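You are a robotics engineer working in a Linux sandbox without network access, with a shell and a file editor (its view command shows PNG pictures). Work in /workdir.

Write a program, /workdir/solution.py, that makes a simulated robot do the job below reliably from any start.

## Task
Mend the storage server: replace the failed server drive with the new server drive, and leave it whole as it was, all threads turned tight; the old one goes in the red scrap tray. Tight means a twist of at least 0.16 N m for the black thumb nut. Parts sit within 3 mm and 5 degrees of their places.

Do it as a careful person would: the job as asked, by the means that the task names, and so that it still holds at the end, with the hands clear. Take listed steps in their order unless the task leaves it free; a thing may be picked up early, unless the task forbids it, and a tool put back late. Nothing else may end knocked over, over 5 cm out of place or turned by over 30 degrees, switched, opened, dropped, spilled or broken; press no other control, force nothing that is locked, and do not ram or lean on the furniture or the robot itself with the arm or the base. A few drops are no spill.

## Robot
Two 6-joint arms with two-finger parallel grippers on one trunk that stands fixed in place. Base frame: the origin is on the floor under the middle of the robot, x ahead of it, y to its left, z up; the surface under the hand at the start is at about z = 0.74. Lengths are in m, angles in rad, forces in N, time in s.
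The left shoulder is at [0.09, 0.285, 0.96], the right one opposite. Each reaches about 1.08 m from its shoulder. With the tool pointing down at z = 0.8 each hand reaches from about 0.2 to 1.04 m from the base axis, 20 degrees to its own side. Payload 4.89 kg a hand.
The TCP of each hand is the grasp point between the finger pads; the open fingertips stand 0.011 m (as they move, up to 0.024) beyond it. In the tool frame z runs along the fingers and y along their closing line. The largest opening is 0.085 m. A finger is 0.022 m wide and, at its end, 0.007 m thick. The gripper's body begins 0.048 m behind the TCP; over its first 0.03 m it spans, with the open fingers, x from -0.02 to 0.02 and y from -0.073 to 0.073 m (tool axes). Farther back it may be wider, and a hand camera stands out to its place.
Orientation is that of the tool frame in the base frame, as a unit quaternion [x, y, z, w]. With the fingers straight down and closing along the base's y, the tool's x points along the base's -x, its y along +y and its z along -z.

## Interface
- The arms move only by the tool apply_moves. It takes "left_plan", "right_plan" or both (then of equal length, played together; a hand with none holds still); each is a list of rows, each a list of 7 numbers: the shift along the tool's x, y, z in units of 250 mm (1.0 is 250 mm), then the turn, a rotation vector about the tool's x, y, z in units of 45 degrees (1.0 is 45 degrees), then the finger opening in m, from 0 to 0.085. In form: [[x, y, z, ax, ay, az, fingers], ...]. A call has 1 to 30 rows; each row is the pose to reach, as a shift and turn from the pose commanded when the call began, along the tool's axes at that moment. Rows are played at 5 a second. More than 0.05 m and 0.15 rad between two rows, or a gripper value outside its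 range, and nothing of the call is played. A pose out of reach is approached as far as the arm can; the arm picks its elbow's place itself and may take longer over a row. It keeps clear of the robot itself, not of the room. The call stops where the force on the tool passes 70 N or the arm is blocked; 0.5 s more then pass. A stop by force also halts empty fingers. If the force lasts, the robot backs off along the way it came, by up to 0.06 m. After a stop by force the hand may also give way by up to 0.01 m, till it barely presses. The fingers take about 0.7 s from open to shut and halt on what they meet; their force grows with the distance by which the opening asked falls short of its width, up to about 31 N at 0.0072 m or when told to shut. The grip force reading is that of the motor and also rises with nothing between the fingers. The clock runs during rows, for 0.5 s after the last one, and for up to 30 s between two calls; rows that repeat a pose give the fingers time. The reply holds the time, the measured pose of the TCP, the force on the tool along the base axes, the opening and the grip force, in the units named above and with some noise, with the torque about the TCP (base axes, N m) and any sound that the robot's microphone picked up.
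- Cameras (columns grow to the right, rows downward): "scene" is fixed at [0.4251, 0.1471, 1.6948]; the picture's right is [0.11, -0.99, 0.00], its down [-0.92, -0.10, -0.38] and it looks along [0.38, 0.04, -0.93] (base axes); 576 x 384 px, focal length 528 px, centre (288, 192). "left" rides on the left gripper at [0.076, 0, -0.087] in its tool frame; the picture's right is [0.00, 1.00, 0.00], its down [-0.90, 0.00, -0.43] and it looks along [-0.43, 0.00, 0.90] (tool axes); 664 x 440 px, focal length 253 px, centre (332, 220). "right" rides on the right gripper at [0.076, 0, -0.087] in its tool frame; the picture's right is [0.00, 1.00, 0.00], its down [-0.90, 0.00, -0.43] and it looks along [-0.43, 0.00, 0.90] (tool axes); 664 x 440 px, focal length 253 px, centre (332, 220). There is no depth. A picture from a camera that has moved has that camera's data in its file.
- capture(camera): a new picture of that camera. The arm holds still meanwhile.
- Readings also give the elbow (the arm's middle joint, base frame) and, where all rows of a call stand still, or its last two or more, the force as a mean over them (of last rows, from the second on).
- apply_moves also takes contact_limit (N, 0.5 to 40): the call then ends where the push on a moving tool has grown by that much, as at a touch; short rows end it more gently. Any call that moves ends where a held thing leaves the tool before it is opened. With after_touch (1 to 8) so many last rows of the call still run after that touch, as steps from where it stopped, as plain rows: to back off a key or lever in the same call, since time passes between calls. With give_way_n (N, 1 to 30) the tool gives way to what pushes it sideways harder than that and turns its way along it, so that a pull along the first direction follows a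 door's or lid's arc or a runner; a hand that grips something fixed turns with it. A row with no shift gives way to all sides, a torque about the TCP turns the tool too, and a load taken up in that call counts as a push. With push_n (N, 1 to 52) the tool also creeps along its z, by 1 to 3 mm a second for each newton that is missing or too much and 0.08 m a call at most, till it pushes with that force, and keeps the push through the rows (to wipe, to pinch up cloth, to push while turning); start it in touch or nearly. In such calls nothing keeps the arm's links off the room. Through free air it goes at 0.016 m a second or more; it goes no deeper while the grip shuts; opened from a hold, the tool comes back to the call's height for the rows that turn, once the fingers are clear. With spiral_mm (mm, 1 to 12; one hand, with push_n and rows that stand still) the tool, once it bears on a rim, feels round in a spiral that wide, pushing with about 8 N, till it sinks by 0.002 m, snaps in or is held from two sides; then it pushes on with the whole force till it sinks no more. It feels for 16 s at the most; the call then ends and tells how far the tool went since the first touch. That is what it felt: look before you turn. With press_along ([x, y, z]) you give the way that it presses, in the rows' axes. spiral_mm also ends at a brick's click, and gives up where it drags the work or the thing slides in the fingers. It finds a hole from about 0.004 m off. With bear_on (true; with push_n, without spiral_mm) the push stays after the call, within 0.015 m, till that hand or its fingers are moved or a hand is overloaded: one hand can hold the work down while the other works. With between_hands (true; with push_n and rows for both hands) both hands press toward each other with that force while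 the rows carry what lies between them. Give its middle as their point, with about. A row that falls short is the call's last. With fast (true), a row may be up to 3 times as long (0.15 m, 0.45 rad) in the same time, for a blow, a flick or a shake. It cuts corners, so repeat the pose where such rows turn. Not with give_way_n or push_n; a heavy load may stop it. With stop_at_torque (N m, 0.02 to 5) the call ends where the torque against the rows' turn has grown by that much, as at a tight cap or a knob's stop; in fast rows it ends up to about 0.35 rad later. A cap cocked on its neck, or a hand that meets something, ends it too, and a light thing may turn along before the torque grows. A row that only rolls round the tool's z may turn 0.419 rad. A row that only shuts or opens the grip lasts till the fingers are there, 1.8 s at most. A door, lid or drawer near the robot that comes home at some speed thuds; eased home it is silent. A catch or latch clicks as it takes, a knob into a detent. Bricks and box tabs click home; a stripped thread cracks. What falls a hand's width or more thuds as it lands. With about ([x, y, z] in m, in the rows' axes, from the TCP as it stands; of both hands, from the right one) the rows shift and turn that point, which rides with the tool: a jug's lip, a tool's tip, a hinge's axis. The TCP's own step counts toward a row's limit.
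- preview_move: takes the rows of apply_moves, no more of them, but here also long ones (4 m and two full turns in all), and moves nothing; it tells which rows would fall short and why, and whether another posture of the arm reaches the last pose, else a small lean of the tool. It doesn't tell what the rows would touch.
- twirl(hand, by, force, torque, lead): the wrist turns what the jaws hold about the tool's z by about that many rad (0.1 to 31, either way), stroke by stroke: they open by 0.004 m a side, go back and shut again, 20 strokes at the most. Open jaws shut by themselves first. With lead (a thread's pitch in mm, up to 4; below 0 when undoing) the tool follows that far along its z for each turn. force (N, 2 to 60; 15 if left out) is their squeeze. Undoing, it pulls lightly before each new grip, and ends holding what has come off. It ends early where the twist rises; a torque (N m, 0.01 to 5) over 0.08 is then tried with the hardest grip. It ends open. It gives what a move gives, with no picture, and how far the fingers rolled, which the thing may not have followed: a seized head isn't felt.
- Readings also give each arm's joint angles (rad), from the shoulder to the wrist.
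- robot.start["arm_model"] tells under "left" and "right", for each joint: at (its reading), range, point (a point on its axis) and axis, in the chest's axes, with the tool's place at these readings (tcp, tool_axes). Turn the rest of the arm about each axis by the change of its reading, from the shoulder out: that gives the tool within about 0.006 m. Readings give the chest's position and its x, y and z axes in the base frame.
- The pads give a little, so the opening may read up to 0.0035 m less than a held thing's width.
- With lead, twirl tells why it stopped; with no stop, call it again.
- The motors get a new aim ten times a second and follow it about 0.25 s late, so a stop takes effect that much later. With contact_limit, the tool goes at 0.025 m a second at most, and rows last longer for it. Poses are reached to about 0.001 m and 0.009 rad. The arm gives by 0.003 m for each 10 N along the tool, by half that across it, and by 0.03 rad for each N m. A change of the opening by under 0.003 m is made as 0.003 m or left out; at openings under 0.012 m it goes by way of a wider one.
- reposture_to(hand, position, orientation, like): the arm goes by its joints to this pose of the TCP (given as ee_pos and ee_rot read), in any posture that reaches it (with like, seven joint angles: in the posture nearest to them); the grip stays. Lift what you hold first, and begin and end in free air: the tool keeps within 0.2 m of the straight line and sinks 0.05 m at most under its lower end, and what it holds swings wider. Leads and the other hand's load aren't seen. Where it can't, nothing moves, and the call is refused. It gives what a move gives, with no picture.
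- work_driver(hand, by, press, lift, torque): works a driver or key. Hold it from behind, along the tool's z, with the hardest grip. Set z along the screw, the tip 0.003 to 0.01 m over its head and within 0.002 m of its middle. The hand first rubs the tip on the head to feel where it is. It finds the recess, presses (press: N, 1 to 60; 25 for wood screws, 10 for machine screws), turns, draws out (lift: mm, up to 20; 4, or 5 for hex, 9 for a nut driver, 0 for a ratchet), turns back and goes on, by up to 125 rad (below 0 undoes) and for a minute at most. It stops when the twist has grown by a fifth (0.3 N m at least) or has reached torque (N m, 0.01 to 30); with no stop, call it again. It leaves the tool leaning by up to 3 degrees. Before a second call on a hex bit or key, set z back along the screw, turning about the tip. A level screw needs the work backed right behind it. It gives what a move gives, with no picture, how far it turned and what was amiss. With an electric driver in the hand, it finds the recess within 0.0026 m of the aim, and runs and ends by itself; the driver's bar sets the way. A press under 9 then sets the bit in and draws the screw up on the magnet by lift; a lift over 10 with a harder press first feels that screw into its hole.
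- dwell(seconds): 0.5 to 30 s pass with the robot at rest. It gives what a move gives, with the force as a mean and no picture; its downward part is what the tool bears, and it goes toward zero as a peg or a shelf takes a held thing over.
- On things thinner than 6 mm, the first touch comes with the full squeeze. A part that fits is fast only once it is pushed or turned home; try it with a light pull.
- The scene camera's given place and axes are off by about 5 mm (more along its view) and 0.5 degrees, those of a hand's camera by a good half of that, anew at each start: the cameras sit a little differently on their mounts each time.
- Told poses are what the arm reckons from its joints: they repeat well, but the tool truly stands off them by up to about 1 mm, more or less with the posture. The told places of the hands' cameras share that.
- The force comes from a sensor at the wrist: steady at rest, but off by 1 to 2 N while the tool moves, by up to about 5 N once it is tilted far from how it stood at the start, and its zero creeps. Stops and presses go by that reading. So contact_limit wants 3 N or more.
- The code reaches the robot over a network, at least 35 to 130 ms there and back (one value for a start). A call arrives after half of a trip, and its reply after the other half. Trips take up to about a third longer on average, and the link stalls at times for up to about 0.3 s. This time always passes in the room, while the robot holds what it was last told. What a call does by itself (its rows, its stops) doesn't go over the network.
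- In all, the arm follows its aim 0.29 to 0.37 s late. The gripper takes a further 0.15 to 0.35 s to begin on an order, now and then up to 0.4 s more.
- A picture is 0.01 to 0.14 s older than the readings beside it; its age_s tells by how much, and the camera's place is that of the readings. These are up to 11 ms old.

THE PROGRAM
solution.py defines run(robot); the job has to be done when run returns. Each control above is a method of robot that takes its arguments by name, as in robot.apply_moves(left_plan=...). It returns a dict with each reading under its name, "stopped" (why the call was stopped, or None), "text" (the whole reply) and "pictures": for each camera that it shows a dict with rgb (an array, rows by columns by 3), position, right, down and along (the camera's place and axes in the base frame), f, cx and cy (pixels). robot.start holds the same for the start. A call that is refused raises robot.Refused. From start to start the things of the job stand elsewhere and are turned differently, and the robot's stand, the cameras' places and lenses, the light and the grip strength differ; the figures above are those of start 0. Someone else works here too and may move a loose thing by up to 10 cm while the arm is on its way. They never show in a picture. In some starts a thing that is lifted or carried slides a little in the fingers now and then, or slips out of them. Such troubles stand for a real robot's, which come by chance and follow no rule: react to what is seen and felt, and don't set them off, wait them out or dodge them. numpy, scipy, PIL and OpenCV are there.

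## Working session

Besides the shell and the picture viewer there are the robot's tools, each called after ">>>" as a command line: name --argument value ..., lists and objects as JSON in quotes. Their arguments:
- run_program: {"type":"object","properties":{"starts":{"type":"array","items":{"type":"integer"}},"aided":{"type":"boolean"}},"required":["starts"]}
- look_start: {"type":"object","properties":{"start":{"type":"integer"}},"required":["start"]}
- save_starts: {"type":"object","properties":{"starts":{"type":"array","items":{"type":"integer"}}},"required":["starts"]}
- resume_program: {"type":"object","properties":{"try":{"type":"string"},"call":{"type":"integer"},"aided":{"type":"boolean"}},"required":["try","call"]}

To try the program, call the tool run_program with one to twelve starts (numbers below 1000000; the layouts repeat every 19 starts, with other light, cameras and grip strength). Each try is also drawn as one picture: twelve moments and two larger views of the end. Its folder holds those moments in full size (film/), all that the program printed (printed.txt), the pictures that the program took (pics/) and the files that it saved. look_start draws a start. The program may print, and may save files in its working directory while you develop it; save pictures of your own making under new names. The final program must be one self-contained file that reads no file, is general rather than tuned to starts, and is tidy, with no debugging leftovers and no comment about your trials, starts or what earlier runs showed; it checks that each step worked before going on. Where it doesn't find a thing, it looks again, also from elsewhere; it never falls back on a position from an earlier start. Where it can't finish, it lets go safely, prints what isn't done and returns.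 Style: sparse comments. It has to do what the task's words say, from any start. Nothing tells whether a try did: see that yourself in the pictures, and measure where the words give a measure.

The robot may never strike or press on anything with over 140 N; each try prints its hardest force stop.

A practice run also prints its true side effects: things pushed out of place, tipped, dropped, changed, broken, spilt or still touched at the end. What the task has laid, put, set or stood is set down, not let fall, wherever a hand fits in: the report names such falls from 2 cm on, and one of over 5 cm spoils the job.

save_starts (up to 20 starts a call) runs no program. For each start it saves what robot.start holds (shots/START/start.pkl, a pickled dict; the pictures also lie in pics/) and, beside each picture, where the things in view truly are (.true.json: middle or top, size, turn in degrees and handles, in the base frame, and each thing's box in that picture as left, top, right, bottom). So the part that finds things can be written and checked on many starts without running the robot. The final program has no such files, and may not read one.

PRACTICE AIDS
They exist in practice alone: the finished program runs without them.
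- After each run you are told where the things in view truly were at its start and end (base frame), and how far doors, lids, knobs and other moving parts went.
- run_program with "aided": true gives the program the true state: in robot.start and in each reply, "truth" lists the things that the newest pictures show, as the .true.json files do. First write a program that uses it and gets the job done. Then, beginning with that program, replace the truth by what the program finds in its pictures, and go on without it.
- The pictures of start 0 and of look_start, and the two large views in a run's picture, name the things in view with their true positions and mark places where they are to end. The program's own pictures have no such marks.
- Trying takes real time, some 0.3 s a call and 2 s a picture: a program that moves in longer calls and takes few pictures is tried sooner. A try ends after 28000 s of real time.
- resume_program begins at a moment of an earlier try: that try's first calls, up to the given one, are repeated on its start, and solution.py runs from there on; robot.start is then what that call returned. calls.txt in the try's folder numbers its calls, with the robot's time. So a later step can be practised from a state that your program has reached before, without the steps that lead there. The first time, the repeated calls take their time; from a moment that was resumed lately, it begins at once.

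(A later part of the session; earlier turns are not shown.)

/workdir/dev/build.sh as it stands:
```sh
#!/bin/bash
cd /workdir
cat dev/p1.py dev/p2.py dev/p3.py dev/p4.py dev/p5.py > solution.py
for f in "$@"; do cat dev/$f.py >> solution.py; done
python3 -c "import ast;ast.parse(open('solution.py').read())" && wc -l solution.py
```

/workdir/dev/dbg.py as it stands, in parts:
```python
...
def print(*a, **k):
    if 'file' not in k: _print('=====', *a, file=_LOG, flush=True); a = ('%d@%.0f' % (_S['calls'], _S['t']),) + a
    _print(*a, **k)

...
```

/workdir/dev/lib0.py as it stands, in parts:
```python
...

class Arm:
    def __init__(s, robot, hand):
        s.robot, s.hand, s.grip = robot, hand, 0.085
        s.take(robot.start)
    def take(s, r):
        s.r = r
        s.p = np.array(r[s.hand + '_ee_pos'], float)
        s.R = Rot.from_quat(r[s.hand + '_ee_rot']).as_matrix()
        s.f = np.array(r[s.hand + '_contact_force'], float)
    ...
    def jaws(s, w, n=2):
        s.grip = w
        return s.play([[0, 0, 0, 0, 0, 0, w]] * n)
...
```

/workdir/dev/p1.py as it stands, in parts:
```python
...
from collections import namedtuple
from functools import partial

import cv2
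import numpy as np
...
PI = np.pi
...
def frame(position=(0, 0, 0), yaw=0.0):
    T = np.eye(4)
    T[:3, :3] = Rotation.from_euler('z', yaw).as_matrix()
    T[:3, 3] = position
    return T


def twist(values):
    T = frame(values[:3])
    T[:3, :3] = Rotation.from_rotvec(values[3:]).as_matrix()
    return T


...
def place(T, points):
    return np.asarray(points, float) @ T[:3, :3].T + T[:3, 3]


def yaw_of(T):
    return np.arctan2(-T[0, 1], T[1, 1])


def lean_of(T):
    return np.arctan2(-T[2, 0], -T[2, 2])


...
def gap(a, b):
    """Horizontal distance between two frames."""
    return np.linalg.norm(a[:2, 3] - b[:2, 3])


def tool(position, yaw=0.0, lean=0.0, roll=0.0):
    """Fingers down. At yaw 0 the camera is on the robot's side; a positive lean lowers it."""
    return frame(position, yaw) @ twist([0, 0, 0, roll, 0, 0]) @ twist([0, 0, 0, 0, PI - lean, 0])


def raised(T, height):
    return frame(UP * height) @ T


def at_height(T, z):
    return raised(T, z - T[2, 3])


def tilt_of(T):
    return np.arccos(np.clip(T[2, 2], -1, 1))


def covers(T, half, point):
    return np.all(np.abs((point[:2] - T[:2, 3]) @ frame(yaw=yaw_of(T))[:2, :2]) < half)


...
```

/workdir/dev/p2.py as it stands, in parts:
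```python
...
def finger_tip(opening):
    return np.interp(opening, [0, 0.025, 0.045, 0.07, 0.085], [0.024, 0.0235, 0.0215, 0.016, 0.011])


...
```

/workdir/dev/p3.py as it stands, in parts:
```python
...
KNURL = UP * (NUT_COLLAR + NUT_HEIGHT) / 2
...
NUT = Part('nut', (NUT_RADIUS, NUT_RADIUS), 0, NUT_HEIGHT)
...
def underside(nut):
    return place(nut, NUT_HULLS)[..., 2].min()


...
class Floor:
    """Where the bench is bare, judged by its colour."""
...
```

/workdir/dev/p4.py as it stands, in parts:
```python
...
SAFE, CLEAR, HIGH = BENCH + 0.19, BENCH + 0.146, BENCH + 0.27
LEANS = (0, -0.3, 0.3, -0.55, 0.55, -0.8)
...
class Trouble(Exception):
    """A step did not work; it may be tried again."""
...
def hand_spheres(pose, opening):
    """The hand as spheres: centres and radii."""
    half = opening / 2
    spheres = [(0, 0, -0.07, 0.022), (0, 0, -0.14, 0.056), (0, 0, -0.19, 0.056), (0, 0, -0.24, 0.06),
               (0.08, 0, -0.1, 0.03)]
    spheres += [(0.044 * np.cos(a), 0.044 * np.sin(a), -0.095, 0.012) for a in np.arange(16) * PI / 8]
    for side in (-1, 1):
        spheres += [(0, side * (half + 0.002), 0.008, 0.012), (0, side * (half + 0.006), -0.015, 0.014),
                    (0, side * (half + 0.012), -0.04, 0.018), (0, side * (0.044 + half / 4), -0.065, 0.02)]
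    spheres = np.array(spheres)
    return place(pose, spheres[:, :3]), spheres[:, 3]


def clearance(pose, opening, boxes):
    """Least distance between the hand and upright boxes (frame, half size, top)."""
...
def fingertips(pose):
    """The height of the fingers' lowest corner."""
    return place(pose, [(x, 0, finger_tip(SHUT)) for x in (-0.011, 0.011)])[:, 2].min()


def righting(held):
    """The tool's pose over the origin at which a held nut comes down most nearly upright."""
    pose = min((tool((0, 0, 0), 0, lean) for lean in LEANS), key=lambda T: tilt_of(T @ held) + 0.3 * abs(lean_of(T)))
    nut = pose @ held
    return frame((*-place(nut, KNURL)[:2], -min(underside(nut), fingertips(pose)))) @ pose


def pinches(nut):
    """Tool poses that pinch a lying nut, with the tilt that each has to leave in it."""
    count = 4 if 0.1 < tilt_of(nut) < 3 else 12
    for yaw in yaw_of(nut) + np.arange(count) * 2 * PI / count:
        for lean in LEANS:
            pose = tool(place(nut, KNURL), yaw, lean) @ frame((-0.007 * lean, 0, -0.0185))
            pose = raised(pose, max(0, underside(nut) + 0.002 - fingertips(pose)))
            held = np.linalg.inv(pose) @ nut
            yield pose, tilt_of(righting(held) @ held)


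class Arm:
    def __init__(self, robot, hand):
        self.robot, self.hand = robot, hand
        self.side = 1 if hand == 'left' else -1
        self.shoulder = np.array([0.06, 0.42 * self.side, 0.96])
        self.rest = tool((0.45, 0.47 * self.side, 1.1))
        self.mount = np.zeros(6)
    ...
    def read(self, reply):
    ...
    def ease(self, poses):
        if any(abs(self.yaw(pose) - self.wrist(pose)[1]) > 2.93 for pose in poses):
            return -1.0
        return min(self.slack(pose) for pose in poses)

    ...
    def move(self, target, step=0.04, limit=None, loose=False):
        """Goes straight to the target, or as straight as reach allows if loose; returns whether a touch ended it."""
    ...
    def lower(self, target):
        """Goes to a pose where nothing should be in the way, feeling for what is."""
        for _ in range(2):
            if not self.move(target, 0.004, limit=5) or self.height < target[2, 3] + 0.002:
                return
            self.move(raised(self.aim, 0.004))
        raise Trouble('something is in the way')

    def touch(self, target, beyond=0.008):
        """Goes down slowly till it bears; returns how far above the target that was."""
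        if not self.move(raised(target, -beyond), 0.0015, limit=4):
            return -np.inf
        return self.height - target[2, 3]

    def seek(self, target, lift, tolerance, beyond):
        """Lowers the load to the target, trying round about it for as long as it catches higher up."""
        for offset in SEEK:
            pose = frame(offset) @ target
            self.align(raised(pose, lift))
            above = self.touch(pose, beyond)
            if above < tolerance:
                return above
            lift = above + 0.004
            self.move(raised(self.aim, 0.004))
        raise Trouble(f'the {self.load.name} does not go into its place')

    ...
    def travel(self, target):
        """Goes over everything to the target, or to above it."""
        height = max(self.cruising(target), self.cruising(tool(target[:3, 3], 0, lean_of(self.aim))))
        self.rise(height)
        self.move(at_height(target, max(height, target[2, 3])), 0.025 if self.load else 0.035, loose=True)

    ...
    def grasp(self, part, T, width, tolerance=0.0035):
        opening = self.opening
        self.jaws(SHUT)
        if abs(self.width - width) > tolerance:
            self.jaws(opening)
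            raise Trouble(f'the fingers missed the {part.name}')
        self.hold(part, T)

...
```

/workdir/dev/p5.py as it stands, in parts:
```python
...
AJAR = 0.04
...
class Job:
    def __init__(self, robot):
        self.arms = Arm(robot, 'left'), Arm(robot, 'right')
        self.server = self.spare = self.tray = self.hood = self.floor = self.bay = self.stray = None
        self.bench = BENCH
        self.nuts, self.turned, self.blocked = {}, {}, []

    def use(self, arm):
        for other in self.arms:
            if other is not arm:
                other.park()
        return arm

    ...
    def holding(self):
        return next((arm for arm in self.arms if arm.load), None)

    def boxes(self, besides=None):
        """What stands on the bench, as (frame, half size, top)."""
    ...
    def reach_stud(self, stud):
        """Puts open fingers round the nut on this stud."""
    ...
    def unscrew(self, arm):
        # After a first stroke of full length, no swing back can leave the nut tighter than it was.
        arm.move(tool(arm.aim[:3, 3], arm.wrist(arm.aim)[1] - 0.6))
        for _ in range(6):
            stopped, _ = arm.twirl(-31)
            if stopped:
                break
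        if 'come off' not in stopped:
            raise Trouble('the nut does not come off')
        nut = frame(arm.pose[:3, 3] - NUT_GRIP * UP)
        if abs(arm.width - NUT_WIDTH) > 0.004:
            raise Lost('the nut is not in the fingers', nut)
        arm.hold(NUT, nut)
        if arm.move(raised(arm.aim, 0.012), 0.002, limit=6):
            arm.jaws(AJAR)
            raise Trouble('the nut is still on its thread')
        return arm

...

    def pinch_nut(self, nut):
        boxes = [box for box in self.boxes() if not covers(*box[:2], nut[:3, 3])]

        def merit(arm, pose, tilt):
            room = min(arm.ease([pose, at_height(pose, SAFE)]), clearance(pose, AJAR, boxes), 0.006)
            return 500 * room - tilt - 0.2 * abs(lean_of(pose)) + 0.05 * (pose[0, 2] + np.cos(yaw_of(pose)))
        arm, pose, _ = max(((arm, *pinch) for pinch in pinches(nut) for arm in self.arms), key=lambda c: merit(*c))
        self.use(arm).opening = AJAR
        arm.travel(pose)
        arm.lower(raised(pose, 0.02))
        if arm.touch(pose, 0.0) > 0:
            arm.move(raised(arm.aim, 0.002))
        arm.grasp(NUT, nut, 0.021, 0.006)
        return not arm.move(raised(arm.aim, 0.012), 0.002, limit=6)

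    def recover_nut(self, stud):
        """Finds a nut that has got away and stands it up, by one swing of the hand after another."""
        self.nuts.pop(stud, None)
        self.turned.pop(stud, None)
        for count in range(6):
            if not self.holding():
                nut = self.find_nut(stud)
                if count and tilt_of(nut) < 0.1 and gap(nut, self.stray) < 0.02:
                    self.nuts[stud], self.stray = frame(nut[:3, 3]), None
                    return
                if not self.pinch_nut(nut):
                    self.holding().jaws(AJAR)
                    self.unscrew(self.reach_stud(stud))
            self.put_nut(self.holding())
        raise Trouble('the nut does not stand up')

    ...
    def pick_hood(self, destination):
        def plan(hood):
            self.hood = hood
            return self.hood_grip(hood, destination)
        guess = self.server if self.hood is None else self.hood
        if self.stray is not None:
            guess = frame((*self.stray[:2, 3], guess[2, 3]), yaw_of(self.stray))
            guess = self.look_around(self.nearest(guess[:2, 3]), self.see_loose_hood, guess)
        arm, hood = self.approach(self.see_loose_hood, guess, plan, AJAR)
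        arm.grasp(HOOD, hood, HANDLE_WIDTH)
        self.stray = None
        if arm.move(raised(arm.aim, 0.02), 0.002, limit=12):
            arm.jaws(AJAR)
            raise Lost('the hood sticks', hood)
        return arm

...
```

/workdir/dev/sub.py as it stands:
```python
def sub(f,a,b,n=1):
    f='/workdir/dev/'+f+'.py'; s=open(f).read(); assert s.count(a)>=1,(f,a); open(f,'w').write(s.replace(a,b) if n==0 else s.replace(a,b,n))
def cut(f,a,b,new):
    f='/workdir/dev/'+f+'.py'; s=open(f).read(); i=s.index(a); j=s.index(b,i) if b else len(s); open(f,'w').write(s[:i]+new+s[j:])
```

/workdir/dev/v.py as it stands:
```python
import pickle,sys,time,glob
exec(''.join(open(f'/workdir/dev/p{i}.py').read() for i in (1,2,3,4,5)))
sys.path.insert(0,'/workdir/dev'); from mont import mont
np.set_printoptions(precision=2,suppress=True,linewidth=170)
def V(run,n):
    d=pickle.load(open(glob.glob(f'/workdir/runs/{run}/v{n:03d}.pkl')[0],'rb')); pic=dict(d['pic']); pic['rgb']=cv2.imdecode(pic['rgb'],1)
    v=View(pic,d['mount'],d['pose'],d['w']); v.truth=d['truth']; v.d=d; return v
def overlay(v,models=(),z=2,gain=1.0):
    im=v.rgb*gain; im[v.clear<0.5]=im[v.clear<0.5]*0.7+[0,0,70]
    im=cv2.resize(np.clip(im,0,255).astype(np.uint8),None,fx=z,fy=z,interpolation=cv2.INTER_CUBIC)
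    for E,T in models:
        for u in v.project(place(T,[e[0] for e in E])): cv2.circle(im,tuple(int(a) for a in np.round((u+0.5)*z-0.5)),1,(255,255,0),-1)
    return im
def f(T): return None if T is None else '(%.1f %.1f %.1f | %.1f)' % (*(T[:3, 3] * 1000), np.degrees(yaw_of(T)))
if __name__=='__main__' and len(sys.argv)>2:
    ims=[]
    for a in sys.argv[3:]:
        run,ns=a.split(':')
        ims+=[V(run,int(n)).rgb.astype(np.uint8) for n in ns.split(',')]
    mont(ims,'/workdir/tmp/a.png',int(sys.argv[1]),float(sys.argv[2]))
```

```bash
cd /workdir/dev; cat > /tmp/e.py <<'EOF'
from sub import *
sub('p4','''                    (0, side * (half + 0.012), -0.04, 0.018), (0, side * (0.044 + half / 4), -0.065, 0.02)]
''','''                    (0, side * (half + 0.012), -0.04, 0.018), (0, side * (0.044 + half / 4), -0.065, 0.02)]
        spheres += [(x, side * (half + 0.0035), finger_tip(opening) - 0.002, 0.005) for x in (-0.008, 0.008)]
''')
cut('p4','def pinches(nut):','class Arm','''def pinches(nut):
    """Tool poses that pinch a lying nut, each with a cost: mainly the tilt that it has to leave in the nut."""
    count = 4 if 0.1 < tilt_of(nut) < 3 else 12
    for yaw, lean, shift in product(yaw_of(nut) + np.arange(count) * 2 * PI / count, LEANS, (0, -0.005, 0.005)):
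        pose = tool(place(nut, KNURL), yaw, lean) @ frame((shift - 0.007 * lean, 0, -0.0185))
        pose = raised(pose, max(0, underside(nut) + 0.002 - fingertips(pose)))
        held = np.linalg.inv(pose) @ nut
        if abs(place(held, KNURL)[0]) < 0.007:
            yield pose, tilt_of(righting(held) @ held) + 0.2 * abs(lean) + 150 * abs(shift)


def alike(a, b):
    """Whether two tool poses put the fingers in much the same place."""
    return gap(a, b) < 0.02 and a[:3, 2] @ b[:3, 2] > 0.95 and abs(a[:3, 1] @ b[:3, 1]) > 0.8


''')
sub('p1','from functools import partial\n','from functools import partial\nfrom itertools import product\n')
cut('p5','    def pinch_nut(self, nut):','    def recover_nut','''    def best_pinch(self, candidates, opening, boxes):
        """The arm and the pose, among (pose, cost), that leave room for the hand and have not failed before."""
        def merit(arm, pose, cost):
            room = min(arm.ease([pose, at_height(pose, SAFE)]), clearance(pose, opening, boxes), 0.006)
            failures = sum(alike(pose, other) for other in self.balked)
            return 500 * room - cost - 3 * failures + 0.05 * (pose[0, 2] + np.cos(yaw_of(pose)))
        return max(((arm, *c) for c in candidates for arm in self.arms), key=lambda c: merit(*c))[:2]

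    def pinch_nut(self, nut):
        arm, pose = self.best_pinch(pinches(nut), AJAR, [b for b in self.boxes() if not covers(*b[:2], nut[:3, 3])])
        self.use(arm).opening = AJAR
        arm.travel(pose)
        self.balked.append(pose)
        arm.lower(raised(pose, 0.02))
        if arm.touch(pose, 0.0) > 0:
            arm.move(raised(arm.aim, 0.002))
        arm.grasp(NUT, nut, 0.021, 0.006)
        self.balked.pop()
        return arm

''')
sub('p5','''                if not self.pinch_nut(nut):
                    self.holding().jaws(AJAR)
                    self.unscrew(self.reach_stud(stud))
''','''                arm = self.pinch_nut(nut)
                if gap(nut, self.server @ frame((0, stud, 0))) < 0.005 and arm.is_caught():
                    arm.jaws(AJAR)
                    self.unscrew(self.reach_stud(stud))
''')
sub('p5','''        if arm.move(raised(arm.aim, 0.012), 0.002, limit=6):
            arm.jaws(AJAR)
            raise Trouble('the nut is still''','''        if arm.is_caught():
            arm.jaws(AJAR)
            raise Trouble('the nut is still''')
sub('p5','''        if arm.move(raised(arm.aim, 0.02), 0.002, limit=12):
''','''        if arm.is_caught(0.02, 12):
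''')
sub('p4','''    def seek(self''','''    def is_caught(self, lift=0.012, force=6):
        """Lifts the load a little; tells whether something holds it back."""
        return self.move(raised(self.aim, lift), 0.002, limit=force)

    def seek(self''')
sub('p5','''self.nuts, self.turned, self.blocked = {}, {}, []''','''self.nuts, self.turned, self.blocked, self.balked = {}, {}, [], []''')
EOF
PYTHONPATH=. python3 /tmp/e.py; cd ..; cat > /tmp/a.py <<'EOF'
exec(open('/workdir/dev/v.py').read().split("if __name__")[0])
def load(run,step):
    calls,st=pickle.load(open(f'/workdir/runs/{run}/state{step}.pkl','rb'))
    job=Job.__new__(Job); job.balked=[]; job.arms=[]
    for d in st.pop('arms'):
        a=Arm.__new__(Arm); a.__dict__.update(d); a.load=None; job.arms.append(a)
    fl=st.pop('floor'); job.__dict__.update(st); job.floor=Floor([],fl[0]); job.floor.bare=fl[1]
    return job
if __name__=='__main__':
  job=load('025_start16',5)
  for p in ((0.6961,0.0511),(0.750,0.0495),(0.6885,-0.04)):
    nut=frame((*p,0.757))@twist([0,0,0,PI,0,0]); job.balked=[]
    for k in range(3):
        t=time.time(); b=[b for b in job.boxes() if not covers(*b[:2], nut[:3, 3])]
        arm,pose=job.best_pinch(pinches(nut),AJAR,b)
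        print(arm.hand,f(pose),np.degrees(lean_of(pose)),clearance(pose,AJAR,b),place(np.linalg.inv(pose)@nut,KNURL)*1000,time.time()-t); job.balked.append(pose)
EOF
cp /tmp/a.py dev/t16.py; python3 /tmp/a.py
```

```text
left (692.0 58.2 767.2 | -60.0) 17.188733853924692 0.0040784181585985305 [-1.46 -0.   23.14] 0.17855167388916016
left (696.1 61.8 767.2 | -90.0) 31.51267873219527 2.076507733181788e-05 [ 2.27 -0.   24.08] 0.1653764247894287
left (692.0 58.2 767.2 | -60.0) 17.188733853924692 0.0040784181585985305 [-1.46 -0.   23.14] 0.16861462593078613
left (750.0 57.7 767.2 | -90.0) 17.188733853924695 0.00020696424906880163 [-1.46 -0.   23.14] 0.16467976570129395
left (750.0 62.4 765.6 | 90.0) -45.83662361046585 -0.0015410561821125697 [-5.47 -0.   23.23] 0.1623694896697998
left (755.3 58.7 767.2 | -120.0) 31.51267873219527 -0.005 [ 2.27  0.   24.08] 0.16611599922180176
left (680.3 -40.0 767.2 | -0.0) 17.188733853924695 -0.0013297687716328872 [-1.46 -0.   23.14] 0.16881346702575684
left (675.6 -40.0 765.6 | -180.0) -45.83662361046585 -0.0030777892028142377 [-5.47  0.   23.23] 0.18212032318115234
right (679.3 -34.7 767.2 | 150.0) -31.512678732195262 -0.005245669182286066 [-2.27  0.   24.08] 0.17399311065673828
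```

```bash
cd /workdir; dev/build.sh; awk 'length>120' solution.py | head
```

```text
1533 solution.py
```

>>> run_program --starts '[69,70,71,72,73,74,75,76,77,78,79,80]'

```text
start 69: the program ran to its end; ended at 1152 s after 234 calls; force stops 0; side effects: none; picture: runs/026_start69/film.png
truly, at the start (base frame, m): storage server middle [0.55, -0.074, 0.804], turned -117.0 degrees; server hood middle [0.55, -0.074, 0.844], turned -117.0 degrees; server drive middle [0.741, 0.111, 0.794], turned -105.0 degrees; black thumb nut middle [0.583, -0.012, 0.867], turned -117.0 degrees; black thumb nut middle [0.518, -0.136, 0.867], turned -117.0 degrees; red scrap tray top [0.735, -0.166, 0.744], turned -16.0 degrees; tall thumb nut middle [0.608, 0.233, 0.763], turned 90.0 degrees; tall thumb nut middle [0.653, 0.233, 0.763], turned 90.0 degrees; socket frame middle [0.494, 0.257, 0.751], turned -90.0 degrees; blue heat sink middle [0.562, 0.263, 0.752], turned -82.0 degrees; tall thumb nut middle [0.698, 0.233, 0.763], turned 90.0 degrees; gold heat sink middle [0.554, 0.337, 0.756], turned -94.0 degrees; cooler tray middle [0.61, 0.293, 0.748], turned -90.0 degrees; processor middle [0.492, 0.339, 0.755], turned 0.0 degrees; cooler fan middle [0.62, 0.329, 0.751], turned -95.0 degrees; tall thumb nut middle [0.743, 0.233, 0.763], turned 90.0 degrees
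truly, at the end (base frame, m): storage server middle [0.55, -0.074, 0.804], turned -117.0 degrees; server hood middle [0.55, -0.074, 0.844], turned -117.0 degrees; black thumb nut middle [0.582, -0.012, 0.867], turned 56.0 degrees; black thumb nut middle [0.518, -0.136, 0.867], turned 59.0 degrees; failed server drive middle [0.735, -0.169, 0.749], turned 80.0 degrees; red scrap tray top [0.736, -0.164, 0.744], turned -16.0 degrees; charger box middle [0.508, -0.514, 0.757], turned -2.0 degrees; processor middle [0.492, 0.339, 0.755], turned 0.0 degrees; mouse box middle [0.508, -0.609, 0.758], turned 3.0 degrees; gold heat sink middle [0.554, 0.337, 0.756], turned -94.0 degrees; memory box middle [0.618, -0.529, 0.75], turned -87.0 degrees; mainboard middle [0.625, 0.545, 0.762], turned -90.0 degrees; socket frame middle [0.494, 0.257, 0.751], turned -90.0 degrees; cooler fan middle [0.62, 0.329, 0.751], turned -95.0 degrees; return label middle [0.743, -0.554, 0.815], turned -90.0 degrees; blue heat sink middle [0.562, 0.263, 0.752], turned -82.0 degrees
The server is mended.

start 70: the program ran to its end; ended at 626 s after 71 calls; force stops 0; side effects: none; picture: runs/026_start70/film.png
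truly, at the start (base frame, m): storage server middle [0.724, 0.065, 0.804], turned -89.0 degrees; server hood middle [0.724, 0.065, 0.844], turned -89.0 degrees; server drive middle [0.742, 0.211, 0.794], turned -88.0 degrees; black thumb nut middle [0.723, 0.135, 0.867], turned -89.0 degrees; black thumb nut middle [0.725, -0.005, 0.867], turned -89.0 degrees; red scrap tray top [0.74, -0.123, 0.744], turned -90.0 degrees; tall thumb nut middle [0.658, 0.333, 0.763], turned 90.0 degrees; socket frame middle [0.544, 0.357, 0.751], turned -90.0 degrees; gold heat sink middle [0.604, 0.437, 0.756], turned -94.0 degrees; blue heat sink middle [0.612, 0.363, 0.752], turned -82.0 degrees; processor middle [0.542, 0.439, 0.755], turned 0.0 degrees; tall thumb nut middle [0.703, 0.333, 0.763], turned 90.0 degrees; cooler tray middle [0.66, 0.393, 0.748], turned -90.0 degrees; cooler fan middle [0.67, 0.429, 0.751], turned -95.0 degrees; tall thumb nut middle [0.748, 0.333, 0.763], turned 90.0 degrees; copper heat sink middle [0.766, 0.425, 0.76], turned -87.0 degrees
truly, at the end (base frame, m): storage server middle [0.724, 0.065, 0.804], turned -88.0 degrees; server hood middle [0.724, 0.065, 0.844], turned -88.0 degrees; server drive middle [0.742, 0.211, 0.794], turned -88.0 degrees; black thumb nut middle [0.721, 0.135, 0.867], turned -147.0 degrees; black thumb nut middle [0.727, -0.005, 0.867], turned -49.0 degrees; red scrap tray top [0.74, -0.123, 0.744], turned -90.0 degrees; processor middle [0.542, 0.439, 0.755], turned 0.0 degrees; mouse box middle [0.558, -0.509, 0.758], turned 3.0 degrees; charger box middle [0.558, -0.414, 0.757], turned -2.0 degrees; socket frame middle [0.544, 0.357, 0.751], turned -90.0 degrees; gold heat sink middle [0.604, 0.437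, 0.756], turned -94.0 degrees; blue heat sink middle [0.612, 0.363, 0.752], turned -82.0 degrees; tall thumb nut middle [0.658, 0.333, 0.763], turned 90.0 degrees; cooler fan middle [0.67, 0.429, 0.751], turned -95.0 degrees; memory box middle [0.668, -0.429, 0.75], turned -87.0 degrees; cooler tray middle [0.66, 0.393, 0.748], turned -90.0 degrees
truly, parts that move: brown carton left bottom flap turns from 90 (shut) to 0 (open) degrees: 0 at the start, 0 to 0 on the way, 0 at the end
taking off nut 1: the nut does not come off
taking off nut 1: the nut does not come off
taking off nut 1: the nut does not come off
taking off nut 1: the nut does not come off
taking off nut 1: the nut does not come off
Not done: taking off nut 1, taking off nut 2, taking off the hood, finding the failed drive, scrapping the failed drive, fitting the new drive, checking the drives, putting on the hood, tightening nut 1, tightening nut 2

start 71: the program ran to its end; ended at 1375 s after 301 calls; force stops 0; side effects: none; picture: runs/026_start71/film.png
truly, at the start (base frame, m): storage server middle [0.651, -0.085, 0.804], turned -63.0 degrees; server hood middle [0.651, -0.085, 0.844], turned -63.0 degrees; server drive middle [0.619, 0.078, 0.794], turned -94.0 degrees; black thumb nut middle [0.619, -0.023, 0.867], turned -63.0 degrees; black thumb nut middle [0.683, -0.147, 0.867], turned -63.0 degrees; red scrap tray top [0.69, -0.273, 0.744], turned -90.0 degrees; red scrap tray middle [0.69, -0.273, 0.754], turned -90.0 degrees; tall thumb nut middle [0.608, 0.183, 0.763], turned 90.0 degrees; socket frame middle [0.494, 0.207, 0.751], turned -90.0 degrees; blue heat sink middle [0.562, 0.213, 0.752], turned -82.0 degrees; gold heat sink middle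 [0.554, 0.287, 0.756], turned -94.0 degrees; processor middle [0.492, 0.289, 0.755], turned 0.0 degrees; tall thumb nut middle [0.653, 0.183, 0.763], turned 90.0 degrees; cooler tray middle [0.61, 0.243, 0.748], turned -90.0 degrees; cooler fan middle [0.62, 0.279, 0.751], turned -95.0 degrees; tall thumb nut middle [0.698, 0.183, 0.763], turned 90.0 degrees
truly, at the end (base frame, m): storage server middle [0.651, -0.085, 0.804], turned -63.0 degrees; server hood middle [0.651, -0.085, 0.844], turned -64.0 degrees; server drive middle [0.657, -0.099, 0.8], turned -64.0 degrees; black thumb nut middle [0.619, -0.023, 0.867], turned 121.0 degrees; black thumb nut middle [0.682, -0.148, 0.867], turned 177.0 degrees; failed server drive middle [0.686, -0.27, 0.749], turned 174.0 degrees; red scrap tray top [0.693, -0.27, 0.744], turned -90.0 degrees; charger box middle [0.508, -0.564, 0.757], turned -2.0 degrees; processor middle [0.492, 0.289, 0.755], turned 0.0 degrees; mainboard middle [0.625, 0.495, 0.762], turned -90.0 degrees; mouse box middle [0.508, -0.659, 0.758], turned 3.0 degrees; gold heat sink middle [0.554, 0.287, 0.756], turned -94.0 degrees; memory box middle [0.618, -0.579, 0.75], turned -87.0 degrees; return label middle [0.743, -0.604, 0.815], turned -90.0 degrees; cooler fan middle [0.62, 0.279, 0.751], turned -95.0 degrees; socket frame middle [0.494, 0.207, 0.751], turned -90.0 degrees
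taking off nut 2: the nut slipped out of the fingers
fitting the new drive: the new drive slipped out of the fingers
The server is mended.

start 72: the program ran to its end; ended at 1241 s after 239 calls; force stops 0; side effects: none; picture: runs/026_start72/film.png
truly, at the start (base frame, m): storage server middle [0.693, -0.03, 0.804], turned -95.0 degrees; server hood middle [0.693, -0.03, 0.844], turned -95.0 degrees; server drive middle [0.806, 0.139, 0.794], turned -84.0 degrees; black thumb nut middle [0.698, 0.04, 0.867], turned -95.0 degrees; black thumb nut middle [0.687, -0.099, 0.867], turned -95.0 degrees; red scrap tray top [0.84, -0.223, 0.744], turned -90.0 degrees; socket frame middle [0.644, 0.257, 0.751], turned -90.0 degrees; processor middle [0.642, 0.339, 0.755], turned 0.0 degrees; gold heat sink middle [0.704, 0.337, 0.756], turned -94.0 degrees; blue heat sink middle [0.712, 0.263, 0.752], turned -82.0 degrees; tall thumb nut middle [0.758, 0.233, 0.763], turned 90.0 degrees; cooler tray middle [0.76, 0.293, 0.748], turned -90.0 degrees; cooler fan middle [0.77, 0.329, 0.751], turned -95.0 degrees; tall thumb nut middle [0.803, 0.233, 0.763], turned 90.0 degrees; charger box middle [0.658, -0.514, 0.757], turned -2.0 degrees; tall thumb nut middle [0.848, 0.233, 0.763], turned 90.0 degrees
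truly, at the end (base frame, m): storage server middle [0.692, -0.03, 0.804], turned -95.0 degrees; server hood middle [0.693, -0.03, 0.844], turned -95.0 degrees; black thumb nut middle [0.698, 0.04, 0.867], turned 123.0 degrees; black thumb nut middle [0.686, -0.1, 0.867], turned 88.0 degrees; failed server drive middle [0.835, -0.226, 0.749], turned 170.0 degrees; red scrap tray top [0.842, -0.223, 0.744], turned -90.0 degrees; charger box middle [0.658, -0.514, 0.757], turned -2.0 degrees; processor middle [0.642, 0.339, 0.755], turned 0.0 degrees; mouse box middle [0.658, -0.609, 0.758], turned 3.0 degrees; gold heat sink middle [0.704, 0.337, 0.756], turned -94.0 degrees
The server is mended.

start 73: the program ran to its end; ended at 1518 s after 334 calls; force stops 0; side effects: none; picture: runs/026_start73/film.png
truly, at the start (base frame, m): storage server middle [0.751, -0.047, 0.804], turned -94.0 degrees; server hood middle [0.751, -0.047, 0.844], turned -94.0 degrees; server drive middle [0.582, 0.054, 0.794], turned -59.0 degrees; black thumb nut middle [0.756, 0.023, 0.867], turned -94.0 degrees; black thumb nut middle [0.746, -0.117, 0.867], turned -94.0 degrees; red scrap tray top [0.74, -0.223, 0.744], turned -90.0 degrees; tall thumb nut middle [0.658, 0.233, 0.763], turned 90.0 degrees; tall thumb nut middle [0.703, 0.233, 0.763], turned 90.0 degrees; blue heat sink middle [0.612, 0.263, 0.752], turned -82.0 degrees; gold heat sink middle [0.604, 0.337, 0.756], turned -94.0 degrees; socket frame middle [0.544, 0.257, 0.751], turned -90.0 degrees; processor middle [0.542, 0.339, 0.755], turned 0.0 degrees; cooler fan middle [0.67, 0.329, 0.751], turned -95.0 degrees; tall thumb nut middle [0.748, 0.233, 0.763], turned 90.0 degrees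; cooler tray middle [0.66, 0.293, 0.748], turned -90.0 degrees; tall thumb nut middle [0.793, 0.233, 0.763], turned 90.0 degrees
truly, at the end (base frame, m): storage server middle [0.75, -0.047, 0.804], turned -94.0 degrees; server hood middle [0.75, -0.048, 0.844], turned -94.0 degrees; black thumb nut middle [0.755, 0.023, 0.867], turned 118.0 degrees; black thumb nut middle [0.745, -0.117, 0.867], turned -150.0 degrees; failed server drive middle [0.732, -0.228, 0.749], turned 170.0 degrees; red scrap tray top [0.746, -0.224, 0.744], turned -90.0 degrees; charger box middle [0.558, -0.514, 0.757], turned -2.0 degrees; mouse box middle [0.558, -0.609, 0.758], turned 3.0 degrees; memory box middle [0.668, -0.529, 0.75], turned -87.0 degrees; mainboard middle [0.675, 0.545, 0.762], turned -90.0 degrees; cooler fan middle [0.67, 0.329, 0.751], turned -95.0 degrees; blue heat sink middle [0.612, 0.263, 0.752], turned -82.0 degrees; fan box middle [0.673, -0.634, 0.753], turned -95.0 degrees; cooler tray middle [0.66, 0.293, 0.748], turned -90.0 degrees
tightening nut 2: the nut is not where it was put
tightening nut 2: the nut slipped out of the fingers
The server is mended.

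start 74: the program ran to its end; ended at 1341 s after 284 calls; force stops 0; side effects: none; picture: runs/026_start74/film.png
truly, at the start (base frame, m): storage server middle [0.745, 0.012, 0.804], turned -105.0 degrees; server hood middle [0.745, 0.012, 0.844], turned -105.0 degrees; server drive middle [0.58, 0.161, 0.794], turned -63.0 degrees; black thumb nut middle [0.763, 0.079, 0.867], turned -105.0 degrees; black thumb nut middle [0.727, -0.056, 0.867], turned -105.0 degrees; red scrap tray top [0.74, -0.173, 0.744], turned -90.0 degrees; return label middle [0.793, -0.504, 0.815], turned -90.0 degrees; memory box middle [0.668, -0.479, 0.75], turned -87.0 degrees; tall thumb nut middle [0.658, 0.283, 0.763], turned 90.0 degrees; label feeder middle [0.819, -0.504, 0.777], turned -90.0 degrees; socket frame middle [0.544, 0.307, 0.751], turned -90.0 degrees; red scrap tray middle [0.74, -0.173, 0.754], turned -90.0 degrees; blue heat sink middle [0.612, 0.313, 0.752], turned -82.0 degrees; charger box middle [0.558, -0.464, 0.757], turned -2.0 degrees; tall thumb nut middle [0.703, 0.283, 0.763], turned 90.0 degrees; drive holder middle [0.58, 0.161, 0.757], turned -63.0 degrees
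truly, at the end (base frame, m): storage server middle [0.745, 0.012, 0.804], turned -105.0 degrees; server hood middle [0.745, 0.011, 0.844], turned -104.0 degrees; black thumb nut middle [0.763, 0.079, 0.867], turned 56.0 degrees; black thumb nut middle [0.727, -0.056, 0.867], turned 78.0 degrees; failed server drive middle [0.735, -0.174, 0.749], turned 7.0 degrees; red scrap tray top [0.742, -0.173, 0.744], turned -90.0 degrees; charger box middle [0.558, -0.464, 0.757], turned -2.0 degrees; processor middle [0.542, 0.389, 0.755], turned 0.0 degrees; mouse box middle [0.558, -0.559, 0.758], turned 3.0 degrees; gold heat sink middle [0.604, 0.387, 0.756], turned -94.0 degrees; socket frame middle [0.544, 0.307, 0.751], turned -90.0 degrees; memory box middle [0.668, -0.479, 0.75], turned -87.0 degrees; blue heat sink middle [0.612, 0.313, 0.752], turned -82.0 degrees; cooler fan middle [0.67, 0.379, 0.751], turned -95.0 degrees; fan box middle [0.673, -0.584, 0.753], turned -95.0 degrees; cooler tray middle [0.66, 0.343, 0.748], turned -90.0 degrees
tightening nut 2: the nut is not where it was put
The server is mended.

start 75: the program ran to its end; ended at 1183 s after 230 calls; force stops 0; side effects: none; picture: runs/026_start75/film.png
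truly, at the start (base frame, m): storage server middle [0.69, 0.053, 0.804], turned -32.0 degrees; server hood middle [0.69, 0.053, 0.844], turned -32.0 degrees; server drive middle [0.613, 0.225, 0.794], turned -92.0 degrees; black thumb nut middle [0.631, 0.09, 0.867], turned -32.0 degrees; black thumb nut middle [0.749, 0.016, 0.867], turned -32.0 degrees; red scrap tray top [0.74, -0.123, 0.744], turned -90.0 degrees; tall thumb nut middle [0.658, 0.333, 0.763], turned 90.0 degrees; drive holder middle [0.613, 0.225, 0.757], turned -92.0 degrees; socket frame middle [0.544, 0.357, 0.751], turned -90.0 degrees; blue heat sink middle [0.612, 0.363, 0.752], turned -82.0 degrees; tall thumb nut middle [0.703, 0.333, 0.763], turned 90.0 degrees; red scrap tray middle [0.74, -0.123, 0.754], turned -90.0 degrees; gold heat sink middle [0.604, 0.437, 0.756], turned -94.0 degrees; tall thumb nut middle [0.748, 0.333, 0.763], turned 90.0 degrees; processor middle [0.542, 0.439, 0.755], turned 0.0 degrees; cooler tray middle [0.66, 0.393, 0.748], turned -90.0 degrees
truly, at the end (base frame, m): storage server middle [0.69, 0.053, 0.804], turned -32.0 degrees; server hood middle [0.691, 0.053, 0.844], turned -32.0 degrees; black thumb nut middle [0.631, 0.09, 0.867], turned 165.0 degrees; black thumb nut middle [0.75, 0.016, 0.867], turned 176.0 degrees; failed server drive middle [0.736, -0.124, 0.749], turned 8.0 degrees; red scrap tray top [0.742, -0.123, 0.744], turned -90.0 degrees; processor middle [0.542, 0.439, 0.755], turned 0.0 degrees; mouse box middle [0.558, -0.509, 0.758], turned 3.0 degrees; charger box middle [0.558, -0.414, 0.757], turned -2.0 degrees; socket frame middle [0.544, 0.357, 0.751], turned -90.0 degrees; gold heat sink middle [0.604, 0.437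, 0.756], turned -94.0 degrees; blue heat sink middle [0.612, 0.363, 0.752], turned -82.0 degrees; tall thumb nut middle [0.658, 0.333, 0.763], turned 90.0 degrees; memory box middle [0.668, -0.429, 0.75], turned -87.0 degrees; cooler fan middle [0.67, 0.429, 0.751], turned -95.0 degrees; fan box middle [0.673, -0.534, 0.753], turned -95.0 degrees
truly, parts that move: brown carton left bottom flap turns from 90 (shut) to 0 (open) degrees: 0 at the start, 0 to 0 on the way, 0 at the end; brown carton front bottom flap turns from 90 (shut) to 0 (open) degrees: 0 at the start, 0 to 0 on the way, 0 at the end; brown carton left wall turns from 90 (shut) to 0 (open) degrees: 2 at the start, 2 to 2 on the way, 2 at the end
The server is mended.

start 76: the program ran to its end; ended at 1183 s after 235 calls; force stops 0; side effects: none; picture: runs/026_start76/film.png
truly, at the start (base frame, m): storage server middle [0.828, 0.116, 0.804], turned -95.0 degrees; server hood middle [0.828, 0.116, 0.844], turned -95.0 degrees; server drive middle [0.632, 0.178, 0.794], turned -101.0 degrees; black thumb nut middle [0.834, 0.186, 0.867], turned -95.0 degrees; black thumb nut middle [0.822, 0.047, 0.867], turned -95.0 degrees; red scrap tray top [0.79, -0.073, 0.744], turned -90.0 degrees; tall thumb nut middle [0.708, 0.383, 0.763], turned 90.0 degrees; socket frame middle [0.594, 0.407, 0.751], turned -90.0 degrees; blue heat sink middle [0.662, 0.413, 0.752], turned -82.0 degrees; tall thumb nut middle [0.753, 0.383, 0.763], turned 90.0 degrees; drive holder middle [0.632, 0.178, 0.757], turned -101.0 degrees; processor middle [0.592, 0.489, 0.755], turned 0.0 degrees; gold heat sink middle [0.654, 0.487, 0.756], turned -94.0 degrees; cooler tray middle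 [0.71, 0.443, 0.748], turned -90.0 degrees; tall thumb nut middle [0.798, 0.383, 0.763], turned 90.0 degrees; cooler fan middle [0.72, 0.479, 0.751], turned -95.0 degrees
truly, at the end (base frame, m): storage server middle [0.828, 0.116, 0.804], turned -95.0 degrees; server hood middle [0.828, 0.115, 0.844], turned -95.0 degrees; black thumb nut middle [0.834, 0.186, 0.867], turned 122.0 degrees; black thumb nut middle [0.822, 0.046, 0.867], turned 122.0 degrees; failed server drive middle [0.785, -0.073, 0.749], turned 173.0 degrees; red scrap tray top [0.793, -0.073, 0.744], turned -90.0 degrees; mouse box middle [0.608, -0.459, 0.758], turned 3.0 degrees; charger box middle [0.608, -0.364, 0.757], turned -2.0 degrees; brown carton left bottom flap middle [0.591, -0.639, 0.748], turned to 0.0 degrees (shut 90.0, open 0.0); brown carton front bottom flap middle [0.587, -0.674, 0.742], turned to 0.0 degrees (shut 90.0, open 0.0); cooler tray middle [0.71, 0.443, 0.748], turned -90.0 degrees; fan box middle [0.723, -0.484, 0.753], turned -95.0 degrees
truly, parts that move: brown carton left bottom flap turns from 90 (shut) to 0 (open) degrees: 0 at the start, 0 to 0 on the way, 0 at the end; brown carton front bottom flap turns from 90 (shut) to 0 (open) degrees: 0 at the start, 0 to 0 on the way, 0 at the end; brown carton left wall turns from 90 (shut) to 0 (open) degrees: 2 at the start, 2 to 2 on the way, 2 at the end
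The server is mended.

start 77: the program ran to its end; ended at 1139 s after 237 calls; force stops 0; side effects: none; picture: runs/026_start77/film.png
truly, at the start (base frame, m): storage server middle [0.816, 0.063, 0.804], turned -70.0 degrees; server hood middle [0.816, 0.063, 0.844], turned -70.0 degrees; server drive middle [0.829, 0.221, 0.794], turned -87.0 degrees; black thumb nut middle [0.791, 0.128, 0.867], turned -70.0 degrees; black thumb nut middle [0.84, -0.003, 0.867], turned -70.0 degrees; red scrap tray top [0.84, -0.123, 0.744], turned -90.0 degrees; socket frame middle [0.644, 0.357, 0.751], turned -90.0 degrees; tall thumb nut middle [0.758, 0.333, 0.763], turned 90.0 degrees; blue heat sink middle [0.712, 0.363, 0.752], turned -82.0 degrees; processor middle [0.642, 0.439, 0.755], turned 0.0 degrees; gold heat sink middle [0.704, 0.437, 0.756], turned -94.0 degrees; tall thumb nut middle [0.803, 0.333, 0.763], turned 90.0 degrees; cooler tray middle [0.76, 0.393, 0.748], turned -90.0 degrees; cooler fan middle [0.77, 0.429, 0.751], turned -95.0 degrees; tall thumb nut middle [0.848, 0.333, 0.763], turned 90.0 degrees; drive holder middle [0.829, 0.221, 0.757], turned -87.0 degrees
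truly, at the end (base frame, m): storage server middle [0.816, 0.063, 0.804], turned -70.0 degrees; server hood middle [0.816, 0.063, 0.844], turned -70.0 degrees; black thumb nut middle [0.791, 0.129, 0.867], turned 150.0 degrees; black thumb nut middle [0.84, -0.003, 0.867], turned 75.0 degrees; failed server drive middle [0.835, -0.123, 0.749], turned 174.0 degrees; red scrap tray top [0.843, -0.124, 0.744], turned -90.0 degrees; processor middle [0.642, 0.439, 0.755], turned 0.0 degrees; mouse box middle [0.658, -0.509, 0.758], turned 3.0 degrees; charger box middle [0.658, -0.414, 0.757], turned -2.0 degrees; socket frame middle [0.644, 0.357, 0.751], turned -90.0 degrees; gold heat sink middle [0.704, 0.437, 0.756], turned -94.0 degrees; blue heat sink middle [0.712, 0.363, 0.752], turned -82.0 degrees
The server is mended.

start 78: the program ran to its end; ended at 425 s after 67 calls; force stops 0; side effects: none; picture: runs/026_start78/film.png
truly, at the start (base frame, m): storage server middle [0.678, 0.11, 0.804], turned -113.0 degrees; server hood middle [0.678, 0.11, 0.844], turned -113.0 degrees; server drive middle [0.718, 0.297, 0.794], turned -90.0 degrees; black thumb nut middle [0.705, 0.175, 0.867], turned -113.0 degrees; black thumb nut middle [0.65, 0.046, 0.867], turned -113.0 degrees; red scrap tray top [0.79, -0.073, 0.744], turned -90.0 degrees; tall thumb nut middle [0.708, 0.383, 0.763], turned 90.0 degrees; blue heat sink middle [0.662, 0.413, 0.752], turned -82.0 degrees; gold heat sink middle [0.654, 0.487, 0.756], turned -94.0 degrees; socket frame middle [0.594, 0.407, 0.751], turned -90.0 degrees; processor middle [0.592, 0.489, 0.755], turned 0.0 degrees; tall thumb nut middle [0.753, 0.383, 0.763], turned 90.0 degrees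; cooler fan middle [0.72, 0.479, 0.751], turned -95.0 degrees; cooler tray middle [0.71, 0.443, 0.748], turned -90.0 degrees; tall thumb nut middle [0.798, 0.383, 0.763], turned 90.0 degrees; drive holder middle [0.718, 0.297, 0.757], turned -90.0 degrees
truly, at the end (base frame, m): storage server middle [0.677, 0.111, 0.804], turned -112.0 degrees; server hood middle [0.677, 0.111, 0.844], turned -112.0 degrees; server drive middle [0.718, 0.297, 0.794], turned -90.0 degrees; black thumb nut middle [0.703, 0.176, 0.867], turned -177.0 degrees; black thumb nut middle [0.651, 0.046, 0.867], turned -111.0 degrees; red scrap tray top [0.79, -0.073, 0.744], turned -90.0 degrees; processor middle [0.592, 0.489, 0.755], turned 0.0 degrees; mouse box middle [0.608, -0.459, 0.758], turned 3.0 degrees; socket frame middle [0.594, 0.407, 0.751], turned -90.0 degrees; charger box middle [0.608, -0.364, 0.757], turned -2.0 degrees; gold heat sink middle [0.654, 0.487, 0.756], turned -94.0 degrees; blue heat sink middle [0.662, 0.413, 0.752], turned -82.0 degrees; brown carton left bottom flap middle [0.591, -0.639, 0.748], turned to 0.0 degrees (shut 90.0, open 0.0); tall thumb nut middle [0.708, 0.383, 0.763], turned 90.0 degrees; brown carton front bottom flap middle [0.587, -0.674, 0.742], turned to 0.0 degrees (shut 90.0, open 0.0); cooler tray middle [0.71, 0.443, 0.748], turned -90.0 degrees
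truly, parts that move: brown carton left bottom flap turns from 90 (shut) to 0 (open) degrees: 0 at the start, 0 to 0 on the way, 0 at the end; brown carton front bottom flap turns from 90 (shut) to 0 (open) degrees: 0 at the start, 0 to 0 on the way, 0 at the end; brown carton left wall turns from 90 (shut) to 0 (open) degrees: 2 at the start, 2 to 2 on the way, 2 at the end
taking off nut 1: the nut does not come off
taking off nut 1: the nut does not come off
taking off nut 1: the nut does not come off
taking off nut 1: the nut does not come off
taking off nut 1: the nut does not come off
Not done: taking off nut 1, taking off nut 2, taking off the hood, finding the failed drive, scrapping the failed drive, fitting the new drive, checking the drives, putting on the hood, tightening nut 1, tightening nut 2

start 79: the program ran to its end; ended at 1151 s after 232 calls; force stops 0; side effects: none; picture: runs/026_start79/film.png
truly, at the start (base frame, m): storage server middle [0.662, 0.008, 0.804], turned -82.0 degrees; server hood middle [0.662, 0.008, 0.844], turned -82.0 degrees; server drive middle [0.655, 0.161, 0.794], turned -93.0 degrees; black thumb nut middle [0.652, 0.077, 0.867], turned -82.0 degrees; black thumb nut middle [0.672, -0.061, 0.867], turned -82.0 degrees; red scrap tray top [0.69, -0.173, 0.744], turned -90.0 degrees; tall thumb nut middle [0.608, 0.283, 0.763], turned 90.0 degrees; tall thumb nut middle [0.653, 0.283, 0.763], turned 90.0 degrees; tall thumb nut middle [0.698, 0.283, 0.763], turned 90.0 degrees; blue heat sink middle [0.562, 0.313, 0.752], turned -82.0 degrees; cooler tray middle [0.61, 0.343, 0.748], turned -90.0 degrees; tall thumb nut middle [0.743, 0.283, 0.763], turned 90.0 degrees; socket frame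 middle [0.494, 0.307, 0.751], turned -90.0 degrees; cooler fan middle [0.62, 0.379, 0.751], turned -95.0 degrees; gold heat sink middle [0.554, 0.387, 0.756], turned -94.0 degrees; drive holder middle [0.655, 0.161, 0.757], turned -93.0 degrees
truly, at the end (base frame, m): storage server middle [0.661, 0.008, 0.804], turned -82.0 degrees; server hood middle [0.661, 0.009, 0.844], turned -82.0 degrees; black thumb nut middle [0.652, 0.077, 0.867], turned 142.0 degrees; black thumb nut middle [0.671, -0.061, 0.867], turned 78.0 degrees; failed server drive middle [0.685, -0.172, 0.749], turned 174.0 degrees; red scrap tray top [0.693, -0.172, 0.744], turned -90.0 degrees; charger box middle [0.508, -0.464, 0.757], turned -2.0 degrees; processor middle [0.492, 0.389, 0.755], turned 0.0 degrees; mouse box middle [0.508, -0.559, 0.758], turned 3.0 degrees; gold heat sink middle [0.554, 0.387, 0.756], turned -94.0 degrees; socket frame middle [0.494, 0.307, 0.751], turned -90.0 degrees; memory box middle [0.618, -0.479, 0.75], turned -87.0 degrees; blue heat sink middle [0.562, 0.313, 0.752], turned -82.0 degrees; cooler fan middle [0.62, 0.379, 0.751], turned -95.0 degrees; fan box middle [0.623, -0.584, 0.753], turned -95.0 degrees; cooler tray middle [0.61, 0.343, 0.748], turned -90.0 degrees
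The server is mended.

start 80: the program ran to its end; ended at 1222 s after 248 calls; force stops 0; side effects: none; picture: runs/026_start80/film.png
truly, at the start (base frame, m): storage server middle [0.569, 0.062, 0.804], turned -123.0 degrees; server hood middle [0.569, 0.062, 0.844], turned -123.0 degrees; server drive middle [0.548, 0.225, 0.794], turned -93.0 degrees; black thumb nut middle [0.606, 0.121, 0.867], turned -123.0 degrees; black thumb nut middle [0.531, 0.003, 0.867], turned -123.0 degrees; red scrap tray top [0.69, -0.123, 0.744], turned -90.0 degrees; tall thumb nut middle [0.653, 0.333, 0.763], turned 90.0 degrees; cooler fan middle [0.62, 0.429, 0.751], turned -95.0 degrees; tall thumb nut middle [0.608, 0.333, 0.763], turned 90.0 degrees; copper heat sink middle [0.716, 0.425, 0.76], turned -87.0 degrees; gold heat sink middle [0.554, 0.437, 0.756], turned -94.0 degrees; tall thumb nut middle [0.698, 0.333, 0.763], turned 90.0 degrees; cooler tray middle [0.61, 0.393, 0.748], turned -90.0 degrees; red scrap tray middle [0.69, -0.123, 0.754], turned -90.0 degrees; blue heat sink middle [0.562, 0.363, 0.752], turned -82.0 degrees; tall thumb nut middle [0.743, 0.333, 0.763], turned 90.0 degrees
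truly, at the end (base frame, m): storage server middle [0.568, 0.062, 0.804], turned -123.0 degrees; server hood middle [0.568, 0.063, 0.844], turned -122.0 degrees; black thumb nut middle [0.606, 0.121, 0.867], turned -87.0 degrees; black thumb nut middle [0.53, 0.003, 0.867], turned 108.0 degrees; failed server drive middle [0.687, -0.123, 0.749], turned 7.0 degrees; red scrap tray top [0.692, -0.124, 0.744], turned -90.0 degrees; processor middle [0.492, 0.439, 0.755], turned 0.0 degrees; mouse box middle [0.508, -0.509, 0.758], turned 3.0 degrees; charger box middle [0.508, -0.414, 0.757], turned -2.0 degrees; gold heat sink middle [0.554, 0.437, 0.756], turned -94.0 degrees; socket frame middle [0.494, 0.357, 0.751], turned -90.0 degrees; blue heat sink middle [0.562, 0.363, 0.752], turned -82.0 degrees; cooler fan middle [0.62, 0.429, 0.751], turned -95.0 degrees; tall thumb nut middle [0.608, 0.333, 0.763], turned 90.0 degrees; memory box middle [0.618, -0.429, 0.75], turned -87.0 degrees; fan box middle [0.623, -0.534, 0.753], turned -95.0 degrees
truly, parts that move: brown carton left bottom flap turns from 90 (shut) to 0 (open) degrees: 0 at the start, 0 to 0 on the way, 0 at the end; brown carton left wall turns from 90 (shut) to 0 (open) degrees: 2 at the start, 2 to 2 on the way, 2 at the end
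taking off the hood: the hood slipped out of the fingers
The server is mended.
```

```bash
cd /workdir; cp solution.py dev/old/solution_026.py; sed -n '30,72p' runs/026_start78/calls.txt | cut -c1-260; echo; sed -n '30,74p' runs/026_start70/calls.txt | cut -c1-260 | grep -i twirl
```

```text
30 55.2 s capture
31 59.3 s apply_moves
32 62.0 s apply_moves
33 62.1 s capture
34 63.5 s apply_moves
35 66.0 s apply_moves
36 68.3 s apply_moves
37 139.0 s twirl
38 140.7 s apply_moves
39 142.4 s apply_moves
40 142.4 s capture
41 143.8 s apply_moves
42 146.3 s apply_moves
43 148.8 s apply_moves
44 229.2 s twirl
45 230.9 s apply_moves
46 232.6 s apply_moves
47 232.7 s capture
48 234.1 s apply_moves
49 236.6 s apply_moves
50 238.9 s apply_moves
51 301.5 s twirl
52 303.2 s apply_moves
53 307.1 s apply_moves
54 307.2 s capture
55 308.5 s apply_moves
56 311.0 s apply_moves
57 313.3 s apply_moves
58 360.8 s twirl
59 362.5 s apply_moves
60 363.8 s apply_moves
61 363.9 s capture
62 365.3 s apply_moves
63 367.8 s apply_moves
64 370.1 s apply_moves
65 419.8 s twirl
66 421.5 s apply_moves
67 425.2 s apply_moves

37 114.3 s twirl
44 186.1 s twirl
45 239.1 s twirl
52 293.7 s twirl
59 351.1 s twirl
66 423.3 s twirl
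67 494.4 s twirl
68 566.7 s twirl
69 620.0 s twirl
```

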